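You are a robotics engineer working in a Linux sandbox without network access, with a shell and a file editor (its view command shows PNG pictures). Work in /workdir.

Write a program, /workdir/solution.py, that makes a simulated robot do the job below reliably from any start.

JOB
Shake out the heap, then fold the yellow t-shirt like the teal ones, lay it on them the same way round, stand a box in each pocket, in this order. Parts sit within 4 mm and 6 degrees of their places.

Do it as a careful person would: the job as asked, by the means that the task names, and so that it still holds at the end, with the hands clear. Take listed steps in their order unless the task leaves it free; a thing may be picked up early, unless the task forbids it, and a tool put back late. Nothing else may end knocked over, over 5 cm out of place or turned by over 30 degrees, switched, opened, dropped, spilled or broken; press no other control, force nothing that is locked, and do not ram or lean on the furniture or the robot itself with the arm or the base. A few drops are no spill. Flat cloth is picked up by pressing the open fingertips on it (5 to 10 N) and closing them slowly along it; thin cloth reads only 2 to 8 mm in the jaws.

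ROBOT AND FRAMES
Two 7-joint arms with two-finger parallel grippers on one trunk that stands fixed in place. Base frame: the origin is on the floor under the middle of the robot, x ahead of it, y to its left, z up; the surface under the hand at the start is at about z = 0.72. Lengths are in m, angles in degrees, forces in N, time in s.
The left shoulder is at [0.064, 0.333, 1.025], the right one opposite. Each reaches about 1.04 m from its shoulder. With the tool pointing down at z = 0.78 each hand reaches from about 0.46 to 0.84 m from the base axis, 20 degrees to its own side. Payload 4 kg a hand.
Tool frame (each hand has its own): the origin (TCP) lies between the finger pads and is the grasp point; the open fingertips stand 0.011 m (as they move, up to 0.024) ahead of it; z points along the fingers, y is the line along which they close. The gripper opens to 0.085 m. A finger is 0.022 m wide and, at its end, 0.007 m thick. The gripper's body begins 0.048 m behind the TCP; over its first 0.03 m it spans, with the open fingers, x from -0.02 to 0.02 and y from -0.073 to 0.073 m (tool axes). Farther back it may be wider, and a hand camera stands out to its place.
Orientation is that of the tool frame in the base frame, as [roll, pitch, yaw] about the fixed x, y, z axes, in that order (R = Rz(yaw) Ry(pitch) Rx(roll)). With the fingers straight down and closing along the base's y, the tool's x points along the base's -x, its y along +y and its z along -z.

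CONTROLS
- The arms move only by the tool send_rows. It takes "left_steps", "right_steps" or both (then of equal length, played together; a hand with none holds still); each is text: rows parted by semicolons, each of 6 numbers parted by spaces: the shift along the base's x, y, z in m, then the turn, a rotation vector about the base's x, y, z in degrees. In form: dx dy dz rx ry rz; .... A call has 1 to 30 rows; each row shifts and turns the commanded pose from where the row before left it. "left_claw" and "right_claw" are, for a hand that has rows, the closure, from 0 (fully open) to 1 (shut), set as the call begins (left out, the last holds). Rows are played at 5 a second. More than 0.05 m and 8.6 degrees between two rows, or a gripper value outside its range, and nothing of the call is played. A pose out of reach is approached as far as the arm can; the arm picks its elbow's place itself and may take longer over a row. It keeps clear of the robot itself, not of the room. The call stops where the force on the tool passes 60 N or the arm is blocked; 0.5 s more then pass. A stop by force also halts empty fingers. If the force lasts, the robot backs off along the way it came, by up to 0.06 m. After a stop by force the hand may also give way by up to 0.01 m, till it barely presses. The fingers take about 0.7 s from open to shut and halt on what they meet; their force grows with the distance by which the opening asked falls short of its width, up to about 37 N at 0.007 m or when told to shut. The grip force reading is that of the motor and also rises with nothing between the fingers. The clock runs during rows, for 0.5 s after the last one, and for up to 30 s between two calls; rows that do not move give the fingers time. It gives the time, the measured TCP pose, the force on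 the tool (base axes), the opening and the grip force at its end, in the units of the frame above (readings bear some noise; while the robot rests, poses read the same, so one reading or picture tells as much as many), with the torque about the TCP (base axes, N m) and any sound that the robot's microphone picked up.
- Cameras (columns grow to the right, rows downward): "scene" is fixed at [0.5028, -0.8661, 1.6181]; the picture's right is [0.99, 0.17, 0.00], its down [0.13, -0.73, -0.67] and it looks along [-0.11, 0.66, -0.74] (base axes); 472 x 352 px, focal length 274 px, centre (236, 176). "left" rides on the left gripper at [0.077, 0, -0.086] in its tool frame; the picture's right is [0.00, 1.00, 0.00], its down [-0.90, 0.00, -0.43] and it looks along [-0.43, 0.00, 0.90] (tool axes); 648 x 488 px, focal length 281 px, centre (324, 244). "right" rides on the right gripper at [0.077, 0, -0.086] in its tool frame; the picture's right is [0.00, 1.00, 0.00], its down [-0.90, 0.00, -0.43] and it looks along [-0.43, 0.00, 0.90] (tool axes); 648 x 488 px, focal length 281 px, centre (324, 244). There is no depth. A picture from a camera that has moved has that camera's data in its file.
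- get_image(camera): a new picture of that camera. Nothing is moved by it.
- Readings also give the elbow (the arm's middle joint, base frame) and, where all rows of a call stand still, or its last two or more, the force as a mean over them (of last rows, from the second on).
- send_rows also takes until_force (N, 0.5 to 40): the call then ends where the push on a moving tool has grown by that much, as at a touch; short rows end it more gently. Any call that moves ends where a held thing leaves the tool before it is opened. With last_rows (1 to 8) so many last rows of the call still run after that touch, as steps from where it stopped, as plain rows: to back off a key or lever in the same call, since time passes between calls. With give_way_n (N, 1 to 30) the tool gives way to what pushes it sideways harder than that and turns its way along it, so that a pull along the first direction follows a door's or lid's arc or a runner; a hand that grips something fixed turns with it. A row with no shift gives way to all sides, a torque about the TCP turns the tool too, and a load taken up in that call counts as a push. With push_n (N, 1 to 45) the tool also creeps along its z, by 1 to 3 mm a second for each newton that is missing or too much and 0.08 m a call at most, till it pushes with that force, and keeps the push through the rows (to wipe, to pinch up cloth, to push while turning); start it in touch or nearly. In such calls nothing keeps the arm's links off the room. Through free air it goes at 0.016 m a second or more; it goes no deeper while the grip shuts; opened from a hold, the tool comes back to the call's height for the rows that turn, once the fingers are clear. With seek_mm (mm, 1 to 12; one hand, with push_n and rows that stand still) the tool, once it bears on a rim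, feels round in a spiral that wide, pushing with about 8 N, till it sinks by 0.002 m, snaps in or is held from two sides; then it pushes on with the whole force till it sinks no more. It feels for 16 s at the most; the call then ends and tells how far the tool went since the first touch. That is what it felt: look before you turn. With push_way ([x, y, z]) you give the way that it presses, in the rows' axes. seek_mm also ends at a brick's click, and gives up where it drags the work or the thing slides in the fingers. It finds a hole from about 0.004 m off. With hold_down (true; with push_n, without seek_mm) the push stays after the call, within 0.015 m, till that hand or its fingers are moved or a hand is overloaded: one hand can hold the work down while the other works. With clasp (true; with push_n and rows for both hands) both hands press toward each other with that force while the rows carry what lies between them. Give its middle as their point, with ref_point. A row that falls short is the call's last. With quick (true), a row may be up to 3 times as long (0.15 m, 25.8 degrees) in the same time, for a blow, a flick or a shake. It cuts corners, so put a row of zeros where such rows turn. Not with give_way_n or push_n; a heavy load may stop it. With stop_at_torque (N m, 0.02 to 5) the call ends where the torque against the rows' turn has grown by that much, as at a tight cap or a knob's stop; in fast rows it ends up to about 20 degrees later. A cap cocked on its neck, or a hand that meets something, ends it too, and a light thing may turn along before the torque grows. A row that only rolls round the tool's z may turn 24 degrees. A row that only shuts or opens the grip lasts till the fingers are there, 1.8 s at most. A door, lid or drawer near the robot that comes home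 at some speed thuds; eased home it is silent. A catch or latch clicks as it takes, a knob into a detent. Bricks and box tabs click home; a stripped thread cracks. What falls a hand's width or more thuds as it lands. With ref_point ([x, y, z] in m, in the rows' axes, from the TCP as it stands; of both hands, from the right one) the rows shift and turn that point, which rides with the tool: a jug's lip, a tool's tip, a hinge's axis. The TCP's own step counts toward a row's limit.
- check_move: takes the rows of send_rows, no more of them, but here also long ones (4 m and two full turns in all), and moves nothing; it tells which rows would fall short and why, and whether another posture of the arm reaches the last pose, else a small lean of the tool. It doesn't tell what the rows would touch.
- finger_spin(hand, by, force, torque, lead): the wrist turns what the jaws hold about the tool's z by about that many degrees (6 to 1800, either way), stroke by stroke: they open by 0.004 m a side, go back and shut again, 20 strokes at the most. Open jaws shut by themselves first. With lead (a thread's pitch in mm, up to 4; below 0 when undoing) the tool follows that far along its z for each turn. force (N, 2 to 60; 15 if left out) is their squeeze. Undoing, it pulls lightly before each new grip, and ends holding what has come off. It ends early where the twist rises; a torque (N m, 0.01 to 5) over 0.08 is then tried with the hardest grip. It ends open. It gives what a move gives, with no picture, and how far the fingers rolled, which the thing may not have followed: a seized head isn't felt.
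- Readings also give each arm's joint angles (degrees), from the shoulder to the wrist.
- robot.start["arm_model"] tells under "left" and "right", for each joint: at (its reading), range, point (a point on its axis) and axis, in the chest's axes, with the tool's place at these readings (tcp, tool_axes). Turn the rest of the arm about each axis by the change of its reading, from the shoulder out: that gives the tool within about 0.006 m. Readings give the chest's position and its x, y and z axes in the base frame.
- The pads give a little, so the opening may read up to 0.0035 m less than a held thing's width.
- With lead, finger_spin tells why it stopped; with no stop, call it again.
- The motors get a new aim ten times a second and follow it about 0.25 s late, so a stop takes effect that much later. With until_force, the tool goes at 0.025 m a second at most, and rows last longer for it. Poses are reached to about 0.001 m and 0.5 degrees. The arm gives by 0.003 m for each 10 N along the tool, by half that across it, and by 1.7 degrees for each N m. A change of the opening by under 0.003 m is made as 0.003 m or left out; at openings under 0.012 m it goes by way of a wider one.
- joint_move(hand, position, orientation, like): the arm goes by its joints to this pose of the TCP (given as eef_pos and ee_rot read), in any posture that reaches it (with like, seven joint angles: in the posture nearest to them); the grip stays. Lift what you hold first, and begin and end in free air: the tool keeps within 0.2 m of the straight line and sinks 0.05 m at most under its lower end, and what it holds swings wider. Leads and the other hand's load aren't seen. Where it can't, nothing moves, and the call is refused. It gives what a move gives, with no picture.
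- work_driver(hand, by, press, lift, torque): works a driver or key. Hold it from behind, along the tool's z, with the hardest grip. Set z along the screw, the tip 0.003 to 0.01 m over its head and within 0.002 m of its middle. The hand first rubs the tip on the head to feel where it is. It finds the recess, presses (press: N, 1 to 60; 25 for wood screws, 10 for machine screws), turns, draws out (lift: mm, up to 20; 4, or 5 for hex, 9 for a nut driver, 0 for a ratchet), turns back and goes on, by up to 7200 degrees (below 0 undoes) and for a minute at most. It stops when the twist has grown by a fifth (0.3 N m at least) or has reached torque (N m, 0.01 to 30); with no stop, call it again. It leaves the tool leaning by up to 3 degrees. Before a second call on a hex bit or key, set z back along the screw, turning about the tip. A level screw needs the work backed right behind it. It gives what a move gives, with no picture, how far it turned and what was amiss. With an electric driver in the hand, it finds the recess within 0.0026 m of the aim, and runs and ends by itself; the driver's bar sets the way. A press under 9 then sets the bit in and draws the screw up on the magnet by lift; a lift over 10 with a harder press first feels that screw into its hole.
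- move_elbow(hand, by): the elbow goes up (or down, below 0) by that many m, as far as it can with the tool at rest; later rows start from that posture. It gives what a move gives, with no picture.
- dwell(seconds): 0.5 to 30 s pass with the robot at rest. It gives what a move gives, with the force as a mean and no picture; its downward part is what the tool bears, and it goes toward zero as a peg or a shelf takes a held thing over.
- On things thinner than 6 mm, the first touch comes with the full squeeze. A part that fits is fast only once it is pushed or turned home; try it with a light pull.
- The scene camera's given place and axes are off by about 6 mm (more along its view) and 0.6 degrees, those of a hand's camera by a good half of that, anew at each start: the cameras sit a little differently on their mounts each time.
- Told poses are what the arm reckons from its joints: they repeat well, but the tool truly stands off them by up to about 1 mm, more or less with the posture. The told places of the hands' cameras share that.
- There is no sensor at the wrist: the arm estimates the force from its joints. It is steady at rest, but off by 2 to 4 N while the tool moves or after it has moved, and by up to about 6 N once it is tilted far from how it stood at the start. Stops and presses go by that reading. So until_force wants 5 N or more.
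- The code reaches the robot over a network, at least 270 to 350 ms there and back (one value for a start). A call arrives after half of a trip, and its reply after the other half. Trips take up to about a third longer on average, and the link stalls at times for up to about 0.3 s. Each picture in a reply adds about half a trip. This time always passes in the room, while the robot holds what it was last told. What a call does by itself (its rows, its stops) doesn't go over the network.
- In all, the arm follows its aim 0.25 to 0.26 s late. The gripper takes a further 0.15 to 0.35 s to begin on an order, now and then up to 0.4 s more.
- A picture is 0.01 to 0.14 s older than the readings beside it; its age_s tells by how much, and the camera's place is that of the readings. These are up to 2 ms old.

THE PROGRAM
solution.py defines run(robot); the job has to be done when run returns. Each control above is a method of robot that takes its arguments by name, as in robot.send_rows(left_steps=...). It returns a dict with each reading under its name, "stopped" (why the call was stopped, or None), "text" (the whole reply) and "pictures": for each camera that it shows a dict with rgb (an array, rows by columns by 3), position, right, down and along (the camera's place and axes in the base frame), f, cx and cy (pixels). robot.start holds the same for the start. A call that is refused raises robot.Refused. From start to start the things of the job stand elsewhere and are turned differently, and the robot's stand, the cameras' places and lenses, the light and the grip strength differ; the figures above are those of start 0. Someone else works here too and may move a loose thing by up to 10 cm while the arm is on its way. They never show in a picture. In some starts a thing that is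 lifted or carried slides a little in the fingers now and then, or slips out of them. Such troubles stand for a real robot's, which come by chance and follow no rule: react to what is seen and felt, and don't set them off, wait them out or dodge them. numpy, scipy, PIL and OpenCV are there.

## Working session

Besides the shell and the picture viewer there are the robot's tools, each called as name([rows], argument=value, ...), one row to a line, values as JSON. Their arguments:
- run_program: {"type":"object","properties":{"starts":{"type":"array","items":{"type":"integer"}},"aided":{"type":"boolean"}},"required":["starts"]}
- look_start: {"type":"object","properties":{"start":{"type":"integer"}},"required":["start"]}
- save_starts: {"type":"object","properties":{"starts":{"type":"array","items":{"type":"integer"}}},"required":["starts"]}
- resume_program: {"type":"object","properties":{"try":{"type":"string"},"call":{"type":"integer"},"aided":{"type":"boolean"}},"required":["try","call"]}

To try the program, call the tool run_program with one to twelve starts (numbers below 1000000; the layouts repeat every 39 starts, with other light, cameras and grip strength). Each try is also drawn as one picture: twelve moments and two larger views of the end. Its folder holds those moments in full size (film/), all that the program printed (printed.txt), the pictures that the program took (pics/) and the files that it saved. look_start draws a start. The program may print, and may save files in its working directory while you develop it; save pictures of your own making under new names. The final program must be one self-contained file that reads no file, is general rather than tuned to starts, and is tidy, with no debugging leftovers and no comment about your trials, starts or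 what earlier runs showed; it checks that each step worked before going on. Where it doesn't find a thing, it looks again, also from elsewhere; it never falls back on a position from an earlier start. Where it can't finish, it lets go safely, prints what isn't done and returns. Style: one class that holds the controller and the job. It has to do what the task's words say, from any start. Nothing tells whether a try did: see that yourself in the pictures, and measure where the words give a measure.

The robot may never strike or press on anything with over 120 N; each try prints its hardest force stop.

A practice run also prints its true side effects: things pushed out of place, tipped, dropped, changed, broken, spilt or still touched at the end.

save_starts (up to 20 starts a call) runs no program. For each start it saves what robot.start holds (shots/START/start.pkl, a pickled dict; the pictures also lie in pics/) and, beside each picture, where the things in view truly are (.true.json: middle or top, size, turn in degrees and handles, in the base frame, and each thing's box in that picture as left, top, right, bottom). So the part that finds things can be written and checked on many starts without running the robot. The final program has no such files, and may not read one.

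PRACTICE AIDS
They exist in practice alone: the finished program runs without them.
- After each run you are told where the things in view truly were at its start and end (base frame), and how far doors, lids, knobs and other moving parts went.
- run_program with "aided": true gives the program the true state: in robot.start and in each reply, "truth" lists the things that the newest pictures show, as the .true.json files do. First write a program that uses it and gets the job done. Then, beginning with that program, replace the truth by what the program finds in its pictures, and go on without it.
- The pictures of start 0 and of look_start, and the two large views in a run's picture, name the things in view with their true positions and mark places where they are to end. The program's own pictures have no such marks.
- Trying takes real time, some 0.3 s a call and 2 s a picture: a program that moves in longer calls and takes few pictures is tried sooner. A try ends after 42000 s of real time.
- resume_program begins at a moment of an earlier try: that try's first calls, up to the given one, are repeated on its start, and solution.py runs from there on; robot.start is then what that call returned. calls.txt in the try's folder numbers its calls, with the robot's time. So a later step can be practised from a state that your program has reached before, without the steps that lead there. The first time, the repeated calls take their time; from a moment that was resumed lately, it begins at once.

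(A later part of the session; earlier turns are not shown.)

```bash
cd /workdir; ls; ls dev dev/src; wc -l dev/src/*; cat dev/mk.sh
```

```text
__pycache__
dev
pics
runs
shots
solution.py
start0
dev:
a.png
b.png
b_cloth_020.py
b_cloth_022.py
b_cloth_024.py
cl.py
e1.py
e10.py
e2.py
e3.py
e4.py
e5.py
e6.py
e7.py
e8.py
e9.py
ed.py
fake.py
fv.py
h1.py
h2.py
h3.py
hv.py
lib.py
m_left_0.png
m_left_12.png
m_left_24.png
m_left_36.png
m_right_0.png
m_right_12.png
m_right_24.png
m_right_36.png
m_scene_0.png
m_scene_12.png
m_scene_24.png
m_scene_36.png
mk.sh
mont.py
n1.py
n2.py
n3.py
n4.py
off.py
ortho.py
p1.py
p10.py
p11.py
p12.py
p1b.py
p2.py
p3.py
p4.py
p5.py
p6.py
p7.py
p8.py
p9.py
r1.py
rel.py
seq.py
sheet.py
shirts.pkl
src
src_010
src_015
src_018
src_019
t1.py
t2.py
t5.py
t6.py
t7.py
tops.py
u.py
v.py
w.py

dev/src:
a_core.py
b_cloth.py
c_see.py
d_boxes.py
x1.py
x2.py
x3.py
x4.py
x5.py
z_dev.py
  457 dev/src/a_core.py
  464 dev/src/b_cloth.py
  163 dev/src/c_see.py
  375 dev/src/d_boxes.py
   12 dev/src/x1.py
    5 dev/src/x2.py
    5 dev/src/x3.py
    4 dev/src/x4.py
    7 dev/src/x5.py
   37 dev/src/z_dev.py
 1529 total
#!/bin/bash
cd /workdir/dev/src; cat "$@" > /workdir/solution.py; python3 -m py_compile /workdir/solution.py
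```

```bash
cd /workdir/dev/src; cat a_core.py
```

```text
"""Shake out and fold the yellow t-shirt, lay it on the teal pile, stand a box in each pocket."""
from types import SimpleNamespace

import cv2
import numpy as np
from scipy import ndimage
from scipy.optimize import least_squares
from scipy.spatial.transform import Rotation

HANDS = ("left", "right")
SIDE = {"left": 1, "right": -1}
OTHER = {"left": "right", "right": "left"}
X, Y, Z = np.eye(3)
TABLE = 0.72

# The robot
SHOULDER = {h: np.array([0.062, 0.332 * SIDE[h], 1.025]) for h in HANDS}
UPPER_ARM, FOREARM, WRIST = 0.4208, 0.3143, 0.3095
CAMERA = np.array([0.077, 0.0, -0.086])
MAX_OPENING = 0.085
TIP = 0.022                 # from the TCP to the ends of nearly shut fingers
FLICK = np.array([-0.04, 0, 0.08, 0, 0, 0])
CLEAR_ROWS = 285            # below this row a hand camera sees its own fingers

# The shirt
BODY_LENGTH = 0.426
NECK_LINE = np.array([(0, -0.011), (0.025, -0.009), (0.051, 0), (0.094, -0.024), (0.131, -0.04)])
FOLD_LINE = 0.101           # from the shirt's middle to where its sides are turned over
FOLDED = np.array([0.225, 0.19])    # length and width of a folded shirt
PILE_TOP = TABLE + 0.046

# The boxes (width, depth, height) and the block of pockets (across it, toward the pile)
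BOX, BOX_ROUNDING = np.array([0.048, 0.034, 0.062]), 0.001
POCKET, BLOCK = np.array([0.0506, 0.0365, 0]), np.array([0.25, 0.12, 0])
POCKETS = np.array([(-0.08, 0, 0), (-0.04, 0.057, 0), (0, 0, 0), (0.04, 0.057, 0), (0.08, 0, 0)])
BLOCK_MIDDLE = np.array([0, 0.028, 0])
POCKET_DEPTH, POCKET_RIM = 0.022, TABLE + 0.026
SEATED_TOP = POCKET_RIM - POCKET_DEPTH + BOX[2]
HOVER = POCKET_DEPTH + 0.014        # how far over its place a box is lined up with it
CLEAR_HEIGHT = TABLE + 0.16         # of the TCP, over all that stands on the tray
SQUEEZE = 0.0045            # by this much the jaws are asked to close on a box, which is easily crushed


class Job:
    """The controller of both arms, the seeing, and the steps of the job."""

    class Failed(Exception):
        """A step did not do what it should."""

    def __init__(self, robot):
        self.robot = robot
        self.now = dict(robot.start)
        self.pile = self.collar = self.block = self.first_block = None
        self.gripping = False
        self.chance = np.random.default_rng(0)
        self.mount = {"left": np.zeros(6), "right": np.zeros(6), "scene": np.zeros(6)}

    # ------------------------------------------------------------------ geometry

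    @staticmethod
    def way(azimuth):
        return np.array([np.cos(np.radians(azimuth)), np.sin(np.radians(azimuth)), 0.0])

    @staticmethod
    def azimuth(v):
        return np.degrees(np.arctan2(v[1], v[0]))

    @staticmethod
    def unit(v):
        return v / np.linalg.norm(v)

    @staticmethod
    def wrap(angle, period=360):
        return (angle + period / 2) % period - period / 2

    @staticmethod
    def at(point, z):
        return np.array([point[0], point[1], z])

    @staticmethod
    def raised(pose, height):
        return pose + np.r_[height * Z, 0, 0, 0]

    @staticmethod
    def slant(toward, angle):
        """The direction that leans from straight down toward a level direction."""
        return np.sin(np.radians(angle)) * toward - np.cos(np.radians(angle)) * Z

    @staticmethod
    def frame(angles):
        """Tool axes for (yaw, tilt, lean). The jaws close along yaw + 90 degrees; tilt lifts
        that line out of the level, and lean swings the fingertips about it, toward yaw."""
        return Rotation.from_euler("ZXY", np.asarray(angles) * [1, 1, -1], degrees=True).as_matrix() * [-1, 1, -1]

    @staticmethod
    def as_pose(tcp, axes):
        """The TCP and the tool's axes as x, y, z, yaw, tilt, lean."""
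        angles = np.arctan2([-axes[0, 1], axes[2, 1], -axes[2, 0]], [axes[1, 1], np.hypot(*axes[:2, 1]), -axes[2, 2]])
        return np.r_[tcp, np.degrees(angles)]

    @staticmethod
    def finger_drop(axes, opening):
        """How far the lowest corner of the fingertips lies under the TCP."""
        ahead = 0.0235 - 0.0125 * (opening / MAX_OPENING) ** 2.6
        return -axes[..., 2, 2] * ahead + abs(axes[..., 2, 0]) * 0.011 + abs(axes[..., 2, 1]) * (opening / 2 + 0.004)

    @staticmethod
    def posture(hand, tcp, axes):
        """Shoulder-to-wrist distance, wrist bend and wrist roll with the elbow up."""
        def dot(a, b):
            return (a * b).sum(-1, keepdims=True)

        along = axes[..., 2]
        arm = tcp - WRIST * along - SHOULDER[hand]
        distance = np.linalg.norm(arm, axis=-1, keepdims=True)
        out = arm / distance
        up = Z - out * out[..., 2:]
        up /= np.linalg.norm(up, axis=-1, keepdims=True) + 1e-9
        span = np.clip(distance, 0.15, UPPER_ARM + FOREARM - 1e-4)
        foot = (UPPER_ARM ** 2 - FOREARM ** 2 + span ** 2) / (2 * span)
        fore = (out * (span - foot) - up * np.sqrt(UPPER_ARM ** 2 - foot ** 2)) / FOREARM
        bend = np.degrees(np.arccos(np.clip(dot(fore, along), -1, 1)))
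        roll = np.arctan2(-dot(fore, axes[..., 1]), dot(fore, axes[..., 0])) * (bend > 32)
        twist = np.arctan2(-dot(out * [1, 1, 0], axes[..., 1]), dot(np.cross(out, Z), axes[..., 1]))
        roll = np.degrees(np.where(abs(roll) > abs(twist), roll, twist))
        return distance[..., 0], bend[..., 0], roll[..., 0]

    def strain(self, hand, tcp, axes):
        """Zero where the arm reaches the pose with room to spare, clear of the table, of the
        robot's trunk and of the tall things that stand behind the tray and to its right."""
        distance, bend, roll = self.posture(hand, tcp, axes)
        camera, wrist = tcp + axes @ CAMERA, tcp - WRIST * axes[..., 2]
        excess = [1000 * (distance - 0.708), 1000 * (0.262 - distance), 3 * (bend - 108), abs(roll) - 160,
                  1000 * (TABLE + 0.052 - camera[..., 2]), 1000 * np.minimum(0.24 - wrist[..., 0], 1.2 - wrist[..., 2])]
        if self.pile is not None:
            for point in (camera, wrist):
                excess.append(1000 * ((point - self.pile - [0.165, 0.3, 0.06]) * [1, -1, 1]).min(-1))
                excess.append(1000 * (self.pile[1] - 0.44 - point[..., 1]))
        return sum(np.maximum(e, 0) for e in excess)

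    def fit(self, hand, place, wish, yaw, level=False):
        """The pose with the fingertips at place that leans from the wished finger direction no more than
        the arm's reach demands, and its cost. With level, the jaws keep the wish's own tilt if they can."""
        tilt, lean = (g.ravel() for g in np.meshgrid(np.arange(-60, 61, 3.0), np.arange(-66, 67, 3.0)))
        angles = np.c_[np.full_like(tilt, yaw), tilt, lean]
        axes = self.frame(angles)
        tcp = place - TIP * axes[..., 2]
        tcp[:, 2] = place[2] + self.finger_drop(axes, 0)
        cost = np.degrees(np.arccos(np.clip(axes[..., 2] @ self.unit(wish), -1, 1))) + 100 * self.strain(hand, tcp, axes)
        if level:
            cost += 30 * abs(tilt - 3 * round(np.degrees(np.arcsin(self.unit(wish) @ self.way(yaw + 90))) / 3))
        k = np.argmin(cost)
        return np.r_[tcp[k], angles[k]], cost[k] + 0.05 * abs(self.posture(hand, tcp[k], axes[k])[2])

    def plan(self, hand, points, closing, slack=0, camera=None, flip=False):
        """Poses that take the fingertips through points of (place, wished finger direction[, turn]).
        The jaws close along the azimuth `closing`, give or take `slack`; `camera` is its better side.
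        Where the cloth is flipped, jaws that begin askew end askew the other way."""
        options = []
        for offset in np.arange(-slack, slack + 1, 15.0):
            for yaw in (closing + offset - 90, closing + offset + 90):
                yaws = np.linspace(yaw, yaw - 2 * offset * flip, len(points))
                poses, costs = zip(*(self.fit(hand, place, wish, yaws[i] + sum(turn), level=i == 0)
                                     for i, (place, wish, *turn) in enumerate(points)))
                wrong_side = camera is not None and self.way(yaw) @ camera > 0
                between = np.linspace(poses[:-1] or poses, poses[1:] or poses, 6)
                strain = self.strain(hand, between[..., :3], self.frame(between[..., 3:].reshape(-1, 3)).reshape(6, -1, 3, 3))
                options.append((np.mean(costs) + 2 * strain.max() + 0.5 * abs(offset) + 300 * wrong_side, list(poses)))
        return min(options, key=lambda option: option[0])[1]

    def view_pose(self, hand, target, distance, slope=12):
        """The pose from which the hand's camera sees the target in the clear part of its picture."""
        options = []
        for more in range(-18, 40, 3):
            heading = self.azimuth(target - SHOULDER[hand]) * np.clip(more / 9, 0, 1)
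            angles = np.array([heading + 180, 0, -(slope + more + 10)])
            axes = self.frame(angles)
            tcp = target - distance * self.slant(self.way(heading), slope + more) - axes @ CAMERA
            options.append((100 * self.strain(hand, tcp, axes) + abs(more), np.r_[tcp, angles]))
        return min(options, key=lambda option: option[0])[1]

    # ------------------------------------------------------------------ moving

    def pose(self, hand):
        """The hand's pose as x, y, z, yaw, tilt, lean."""
        axes = Rotation.from_euler("xyz", self.now[hand + "_ee_rot"], degrees=True).as_matrix()
        return self.as_pose(self.now[hand + "_eef_pos"], axes)

    def shifted(self, hand, shift):
        return self.pose(hand) + np.r_[shift, 0, 0, 0]

    def eased(self, hand, shift):
        """The shifted pose, leaning a little where the arm would otherwise run out of reach."""
        pose = self.shifted(hand, shift)
        axes = self.frame(pose[3:])
        if self.strain(hand, pose[:3], axes) < 8:
            return pose
        place = self.at(pose[:3] + TIP * axes[:, 2], pose[2] - self.finger_drop(axes, 0))
        return self.fit(hand, place, axes[:, 2], pose[3])[0]

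    def fingertips(self, hand):
        pose = self.pose(hand)
        return pose[:3] + TIP * self.frame(pose[3:])[:, 2]

    def gap(self, hand):
        return self.now[hand + "_finger_gap"]

    def unwound(self, hand, pose):
        """The same pose with its yaw within the wrist's one turn."""
        pose = np.array(pose, float)
        wrist = pose[:3] - WRIST * self.frame(pose[3:])[:, 2]
        neutral = 180 + np.clip(self.azimuth(wrist - SHOULDER[hand]), -100, 100)
        pose[3] = neutral + self.wrap(pose[3] - neutral)
        return pose

    def send(self, rows, openings=None, **options):
        """Plays rows of any number. Returns why they were stopped, or None."""
        claws = {h + "_claw": float(np.clip(1 - w / MAX_OPENING, 0, 1)) for h, w in (openings or {}).items()}
        for first in range(0, len(next(iter(rows.values()))), 30):
            steps = {h + "_steps": ";".join(" ".join(f"{v:.5f}" for v in row) for row in r[first:first + 30])
                     for h, r in rows.items()}
            self.now.update(self.robot.send_rows(**steps, **claws, **options))
            if self.now["stopped"]:
                break
        return self.now["stopped"]

    def move(self, ways, openings=None, step=0.045, rest=0, **options):
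        """Takes the hands through their lists of poses together, in straight lines."""
        tracks = {h: [self.unwound(h, self.pose(h))] for h in ways}
        for goals in zip(*ways.values()):
            legs = {h: (tracks[h][-1], self.unwound(h, goal)) for h, goal in zip(ways, goals)}
            count = int(max(max(np.linalg.norm((b - a)[:3]) / step, self.turn_bound(b - a) / 8.2)
                            for a, b in legs.values())) + 1
            for h, (a, b) in legs.items():
                tracks[h] += [a + (b - a) * (i + 1) / count for i in range(count)]
        rows = {}
        for h, track in tracks.items():
            track = np.array(track + track[-1:] * rest)
            turned = Rotation.from_matrix(self.frame(track[:, 3:]))
            rows[h] = np.c_[np.diff(track[:, :3], axis=0), (turned[1:] * turned[:-1].inv()).as_rotvec(degrees=True)]
        return self.send(rows, openings, **options)

    @staticmethod
    def turn_bound(change):
        """No turn that changes yaw, tilt and lean by this much is larger."""
        yaw, tilt, lean = abs(change[3:])
        return np.hypot(tilt, yaw + lean)

    def go(self, ways, openings=None, **options):
        """A move that has to get through."""
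        stopped = self.move(ways, openings, **options)
        if stopped:
            raise self.Failed(f"a move was stopped: {stopped}")

    def jaws(self, openings, rows=1):
        self.send({h: np.zeros((rows, 6)) for h in openings}, openings)

    def swing_to(self, hand, pose):
        """Goes to a pose by the joints, ending with the elbow up and the wrist unwound."""
        axes = self.frame(pose[3:])
        _, bend, roll = self.posture(hand, pose[:3], axes)
        heading = self.azimuth(pose[:3] - WRIST * axes[:, 2] - SHOULDER[hand])
        like = [-SIDE[hand] * heading, 35, 0, 80, 0, bend, SIDE[hand] * roll]
        try:
            self.now.update(self.robot.joint_move(
                hand=hand, position=pose[:3].tolist(), like=[float(v) for v in like],
                orientation=Rotation.from_matrix(axes).as_euler("xyz", degrees=True).tolist()))
        except self.robot.Refused:
            self.go({hand: [pose]})

    def stand(self, poses):
        """Takes empty hands to poses in free air, and puts right a wrist or an elbow that has turned over."""
        self.move({h: [pose] for h, pose in poses.items()}, dict.fromkeys(poses, MAX_OPENING))
        for h, pose in poses.items():
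            joints = self.wrap(np.array(self.now[h + "_joint angles"]))
            if max(abs(joints[[2, 4]])) > 60 or joints[5] < 0 or np.linalg.norm((self.pose(h) - pose)[:3]) > 0.02:
                print("reset", h, joints.round())
                self.swing_to(h, pose)

    # ------------------------------------------------------------------ seeing

    def picture(self, camera):
        """A new picture, with its colours measured against the pale table."""
        picture = SimpleNamespace(**self.robot.get_image(camera=camera)["pictures"][camera])
        return self.remounted(self.balanced(picture), self.mount[camera])

    @staticmethod
    def balanced(picture):
        for name in ("position", "right", "down", "along"):
            setattr(picture, name, np.array(getattr(picture, name), float))
        colour = cv2.GaussianBlur(np.asarray(picture.rgb, np.float32), (0, 0), 0.7) + 4
        sample = colour[:CLEAR_ROWS:4, ::4].reshape(-1, 3)
        pale = (sample.max(1) < 1.35 * sample.min(1)) & (sample.mean(1) >= np.percentile(sample.mean(1), 60))
        picture.colour = colour / np.median(sample[pale] if pale.any() else sample, axis=0)
        red, green, blue = cv2.split(picture.colour)
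        redness = np.maximum(red - green - 0.5 * abs(green - blue), 0)
        orange = ndimage.binary_fill_holes(redness > 0.1)
        inner = ndimage.binary_erosion(orange, iterations=2)
        border = ndimage.distance_transform_edt(inner, return_distances=False, return_indices=True)
        picture.unprinted = np.where(inner, ndimage.maximum_filter(redness, 3)[tuple(border)], redness)
        picture.brightness, picture.redness, picture.orange = green, redness, np.float32(orange)
        picture.glare = np.float32((green > 1.12) | (colour[..., 0] > 252))
        return picture

    @staticmethod
    def remounted(picture, change):
        """The picture with its camera shifted (m) and turned (rad) in its own axes."""
        axes = np.c_[picture.right, picture.down, picture.along]
        moved = SimpleNamespace(**vars(picture))
        moved.position = picture.position + axes @ change[:3]
        moved.right, moved.down, moved.along = (axes @ Rotation.from_rotvec(change[3:]).as_matrix()).T
        return moved

    @staticmethod
    def project(picture, points):
        """Columns and rows at which points appear."""
        ray = points - picture.position
        depth = np.maximum(ray @ picture.along, 1e-3)
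        return np.stack([ray @ picture.right / depth * picture.f + picture.cx - 0.5,
                         ray @ picture.down / depth * picture.f + picture.cy - 0.5], -1)

    def sample(self, picture, points):
        """The colours at a grid of points; black outside the picture."""
        pixels = self.project(picture, points).astype(np.float32)
        return cv2.remap(picture.colour, pixels[..., 0], pixels[..., 1], cv2.INTER_LINEAR)

    def top_view(self, picture, centre, half, cell=0.002):
        """The picture as seen from straight above, on the level of centre: (points, colours)."""
        ticks = np.arange(-half, half, cell)
        points = centre + ticks[:, None, None] * X + ticks[None, :, None] * Y
        return points, self.sample(picture, points)

    @staticmethod
    def is_yellow(c):
        return (c[..., 2] < 0.62 * c[..., 1]) & (c[..., 0] > 1.03 * c[..., 1]) & (c[..., 0] < 1.45 * c[..., 1])

    @staticmethod
    def is_teal(c):
        return (c[..., 0] < 0.62 * c[..., 1]) & (abs(c[..., 2] - 1.05 * c[..., 1]) < 0.13 * c[..., 1])

    def patch(self, picture, test, centre, half=0.5, least=0.008):
        """The largest patch of a colour on the level of centre, or None."""
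        cell = 0.002
        points, colour = self.top_view(picture, centre, half, cell)
        mask = ndimage.binary_opening(ndimage.binary_closing(test(colour), iterations=2), iterations=1)
        labels, count = ndimage.label(ndimage.binary_fill_holes(mask))
        if count == 0:
            return None
        mask = labels == 1 + np.argmax(np.bincount(labels.ravel())[1:])
        if mask.sum() * cell ** 2 < least:
            return None
        rim = cv2.findContours(mask.astype(np.uint8), cv2.RETR_EXTERNAL, cv2.CHAIN_APPROX_NONE)[0][0][:, 0]
        outline = self.resampled(points[rim[:, 1], rim[:, 0]], cell)
        pixels = self.project(picture, outline)
        whole = pixels.min() > 5 and pixels[:, 0].max() < 2 * picture.cx - 5 and pixels[:, 1].max() < CLEAR_ROWS + 5
        return SimpleNamespace(points=points[mask], colour=colour[mask], outline=outline, whole=whole,
                               centre=points[mask].mean(0), area=mask.sum() * cell ** 2)

    @staticmethod
    def resampled(outline, spacing):
        """A closed outline, smoothed, anticlockwise, with evenly spaced points."""
        outline = ndimage.gaussian_filter1d(outline, 1.0, axis=0, mode="wrap")
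        if np.cross(outline, np.roll(outline, -1, axis=0))[:, 2].sum() < 0:
            outline = outline[::-1]
        closed = np.vstack([outline, outline[:1]])
        run = np.r_[0, np.cumsum(np.linalg.norm(np.diff(closed, axis=0), axis=1))]
        ticks = np.arange(0, run[-1], spacing)
        return np.stack([np.interp(ticks, run, closed[:, k]) for k in range(3)], -1)

    @staticmethod
    def corners(patch, arm=0.024, bluntest=140):
        """The outline's outward corners: where, how sharp, and which way is inward."""
        outline, k = patch.outline, int(arm / 0.002)
        back, ahead = np.roll(outline, k, axis=0) - outline, np.roll(outline, -k, axis=0) - outline
        angle = np.degrees(np.arctan2(np.cross(ahead, back)[:, 2], (ahead * back).sum(1))) % 360
        peaks = (angle <= ndimage.minimum_filter1d(angle, 2 * k + 1, mode="wrap")) & (angle < bluntest)
        inward = (back + ahead) / (np.linalg.norm(back + ahead, axis=1, keepdims=True) + 1e-9)
        return [SimpleNamespace(index=i, place=outline[i], angle=angle[i], inward=inward[i])
                for i in np.flatnonzero(peaks)]

    def find_hem(self, shirt):
        """The shirt's frame from its hem, a straight edge between two straight sides, or None."""
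        outline = shirt.outline
        rolled = np.vstack([outline] * 3)
        best = None
        candidates = self.corners(shirt, arm=0.04, bluntest=135)
        for a in candidates:
            for b in candidates:
                run = (b.index - a.index) % len(outline)
                if not 0.22 < np.linalg.norm(b.place - a.place) < 0.345 or run > 190:
                    continue
                i, j = a.index + len(outline), a.index + len(outline) + run
                edges = [self.fit_line(e) for e in (rolled[i - 90:i - 25], rolled[i + 20:j - 20], rolled[j + 25:j + 90])]
                first, hem, second = edges
                if max(abs(first.way @ hem.way), abs(second.way @ hem.way)) > 0.4 or first.way @ second.way > -0.93:
                    continue
                ends = [self.crossing(first, hem), self.crossing(second, hem)]
                missing = [np.linalg.norm(outline - end, axis=1).min() for end in ends]
                rough = max(e.rough for e in edges)
                width = np.linalg.norm(ends[1] - ends[0])
                if rough < 0.008 and 0.265 < width < 0.35 and (best is None or rough < best.rough):
                    up = self.unit(second.way - first.way)
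                    best = SimpleNamespace(ends=ends, missing=missing, rough=rough, width=width, up=up,
                                           across=np.cross(Z, up), origin=(ends[0] + ends[1]) / 2,
                                           skew=abs(up @ hem.way))
        return best

    def find_neck(self, shirt):
        """The shirt's frame from its neckline, a hollow between two sloping shoulders, or None."""
        tips, count = self.corners(shirt, arm=0.016, bluntest=155), len(shirt.outline)
        necks = []
        for a, b in zip(tips, tips[1:] + tips[:1]):
            run = (b.index - a.index) % count
            if not 0.082 < np.linalg.norm(b.place - a.place) < 0.118 or run > 64:
                continue
            across = self.unit(b.place - a.place)
            neck = SimpleNamespace(origin=(a.place + b.place) / 2, across=across, up=np.cross(across, Z),
                                   line=shirt.outline[(a.index + np.arange(-70, run + 71)) % count])
            u, v = self.local(neck.line[50:-50], neck)
            misfit = v - np.interp(abs(u), *NECK_LINE.T)
            neck.rough = np.std(misfit - np.polyfit(u, misfit, 1)[0] * u)
            if neck.rough < 0.006 and v[len(v) // 2] < -0.004 and abs(self.local(shirt.centre, neck)[0]) < 0.05:
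                necks.append(neck)
        return min(necks, key=lambda n: n.rough, default=None)

    @staticmethod
    def fit_line(points):
        middle = points.mean(0)
        way = np.linalg.svd(points - middle, full_matrices=False)[2][0]
        way = way * np.sign(way @ (points[-1] - points[0]))
        return SimpleNamespace(middle=middle, way=way, rough=abs((points - middle) @ np.cross(Z, way)).max())

    @staticmethod
    def crossing(a, b):
        normal = np.cross(Z, b.way)
        return a.middle + a.way * ((b.middle - a.middle) @ normal) / (a.way @ normal)

    @staticmethod
    def local(points, frame):
        """Points as (across, up) in the shirt's frame."""
        return (points - frame.origin) @ frame.across, (points - frame.origin) @ frame.up

    def body_cover(self, shirt, hem):
        """The share of a flat shirt's body that the patch covers, on its poorer side."""
        u, v = self.local(shirt.points, hem)
        inside = (abs(u) < 0.15) & (v > 0.01) & (v < np.minimum(0.41, 0.44 - 0.4 * abs(u)))
        whole = 0.075 * 0.40 + 0.075 * 0.385
        return min((inside & (u * side > 0)).sum() for side in (1, -1)) * 0.002 ** 2 / whole

    def print_share(self, shirt, frame, low, high):
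        """The share of a band down the shirt's middle that is printed rather than plain."""
        u, v = self.local(shirt.points, frame)
        band = shirt.colour[(abs(u) < 0.06) & (v > low) & (v < high)]
        if len(band) == 0:
            return 0.0
        blueness = band[:, 2] / band[:, 1]
        return float(np.mean(blueness > np.median(blueness) + 0.1))
```

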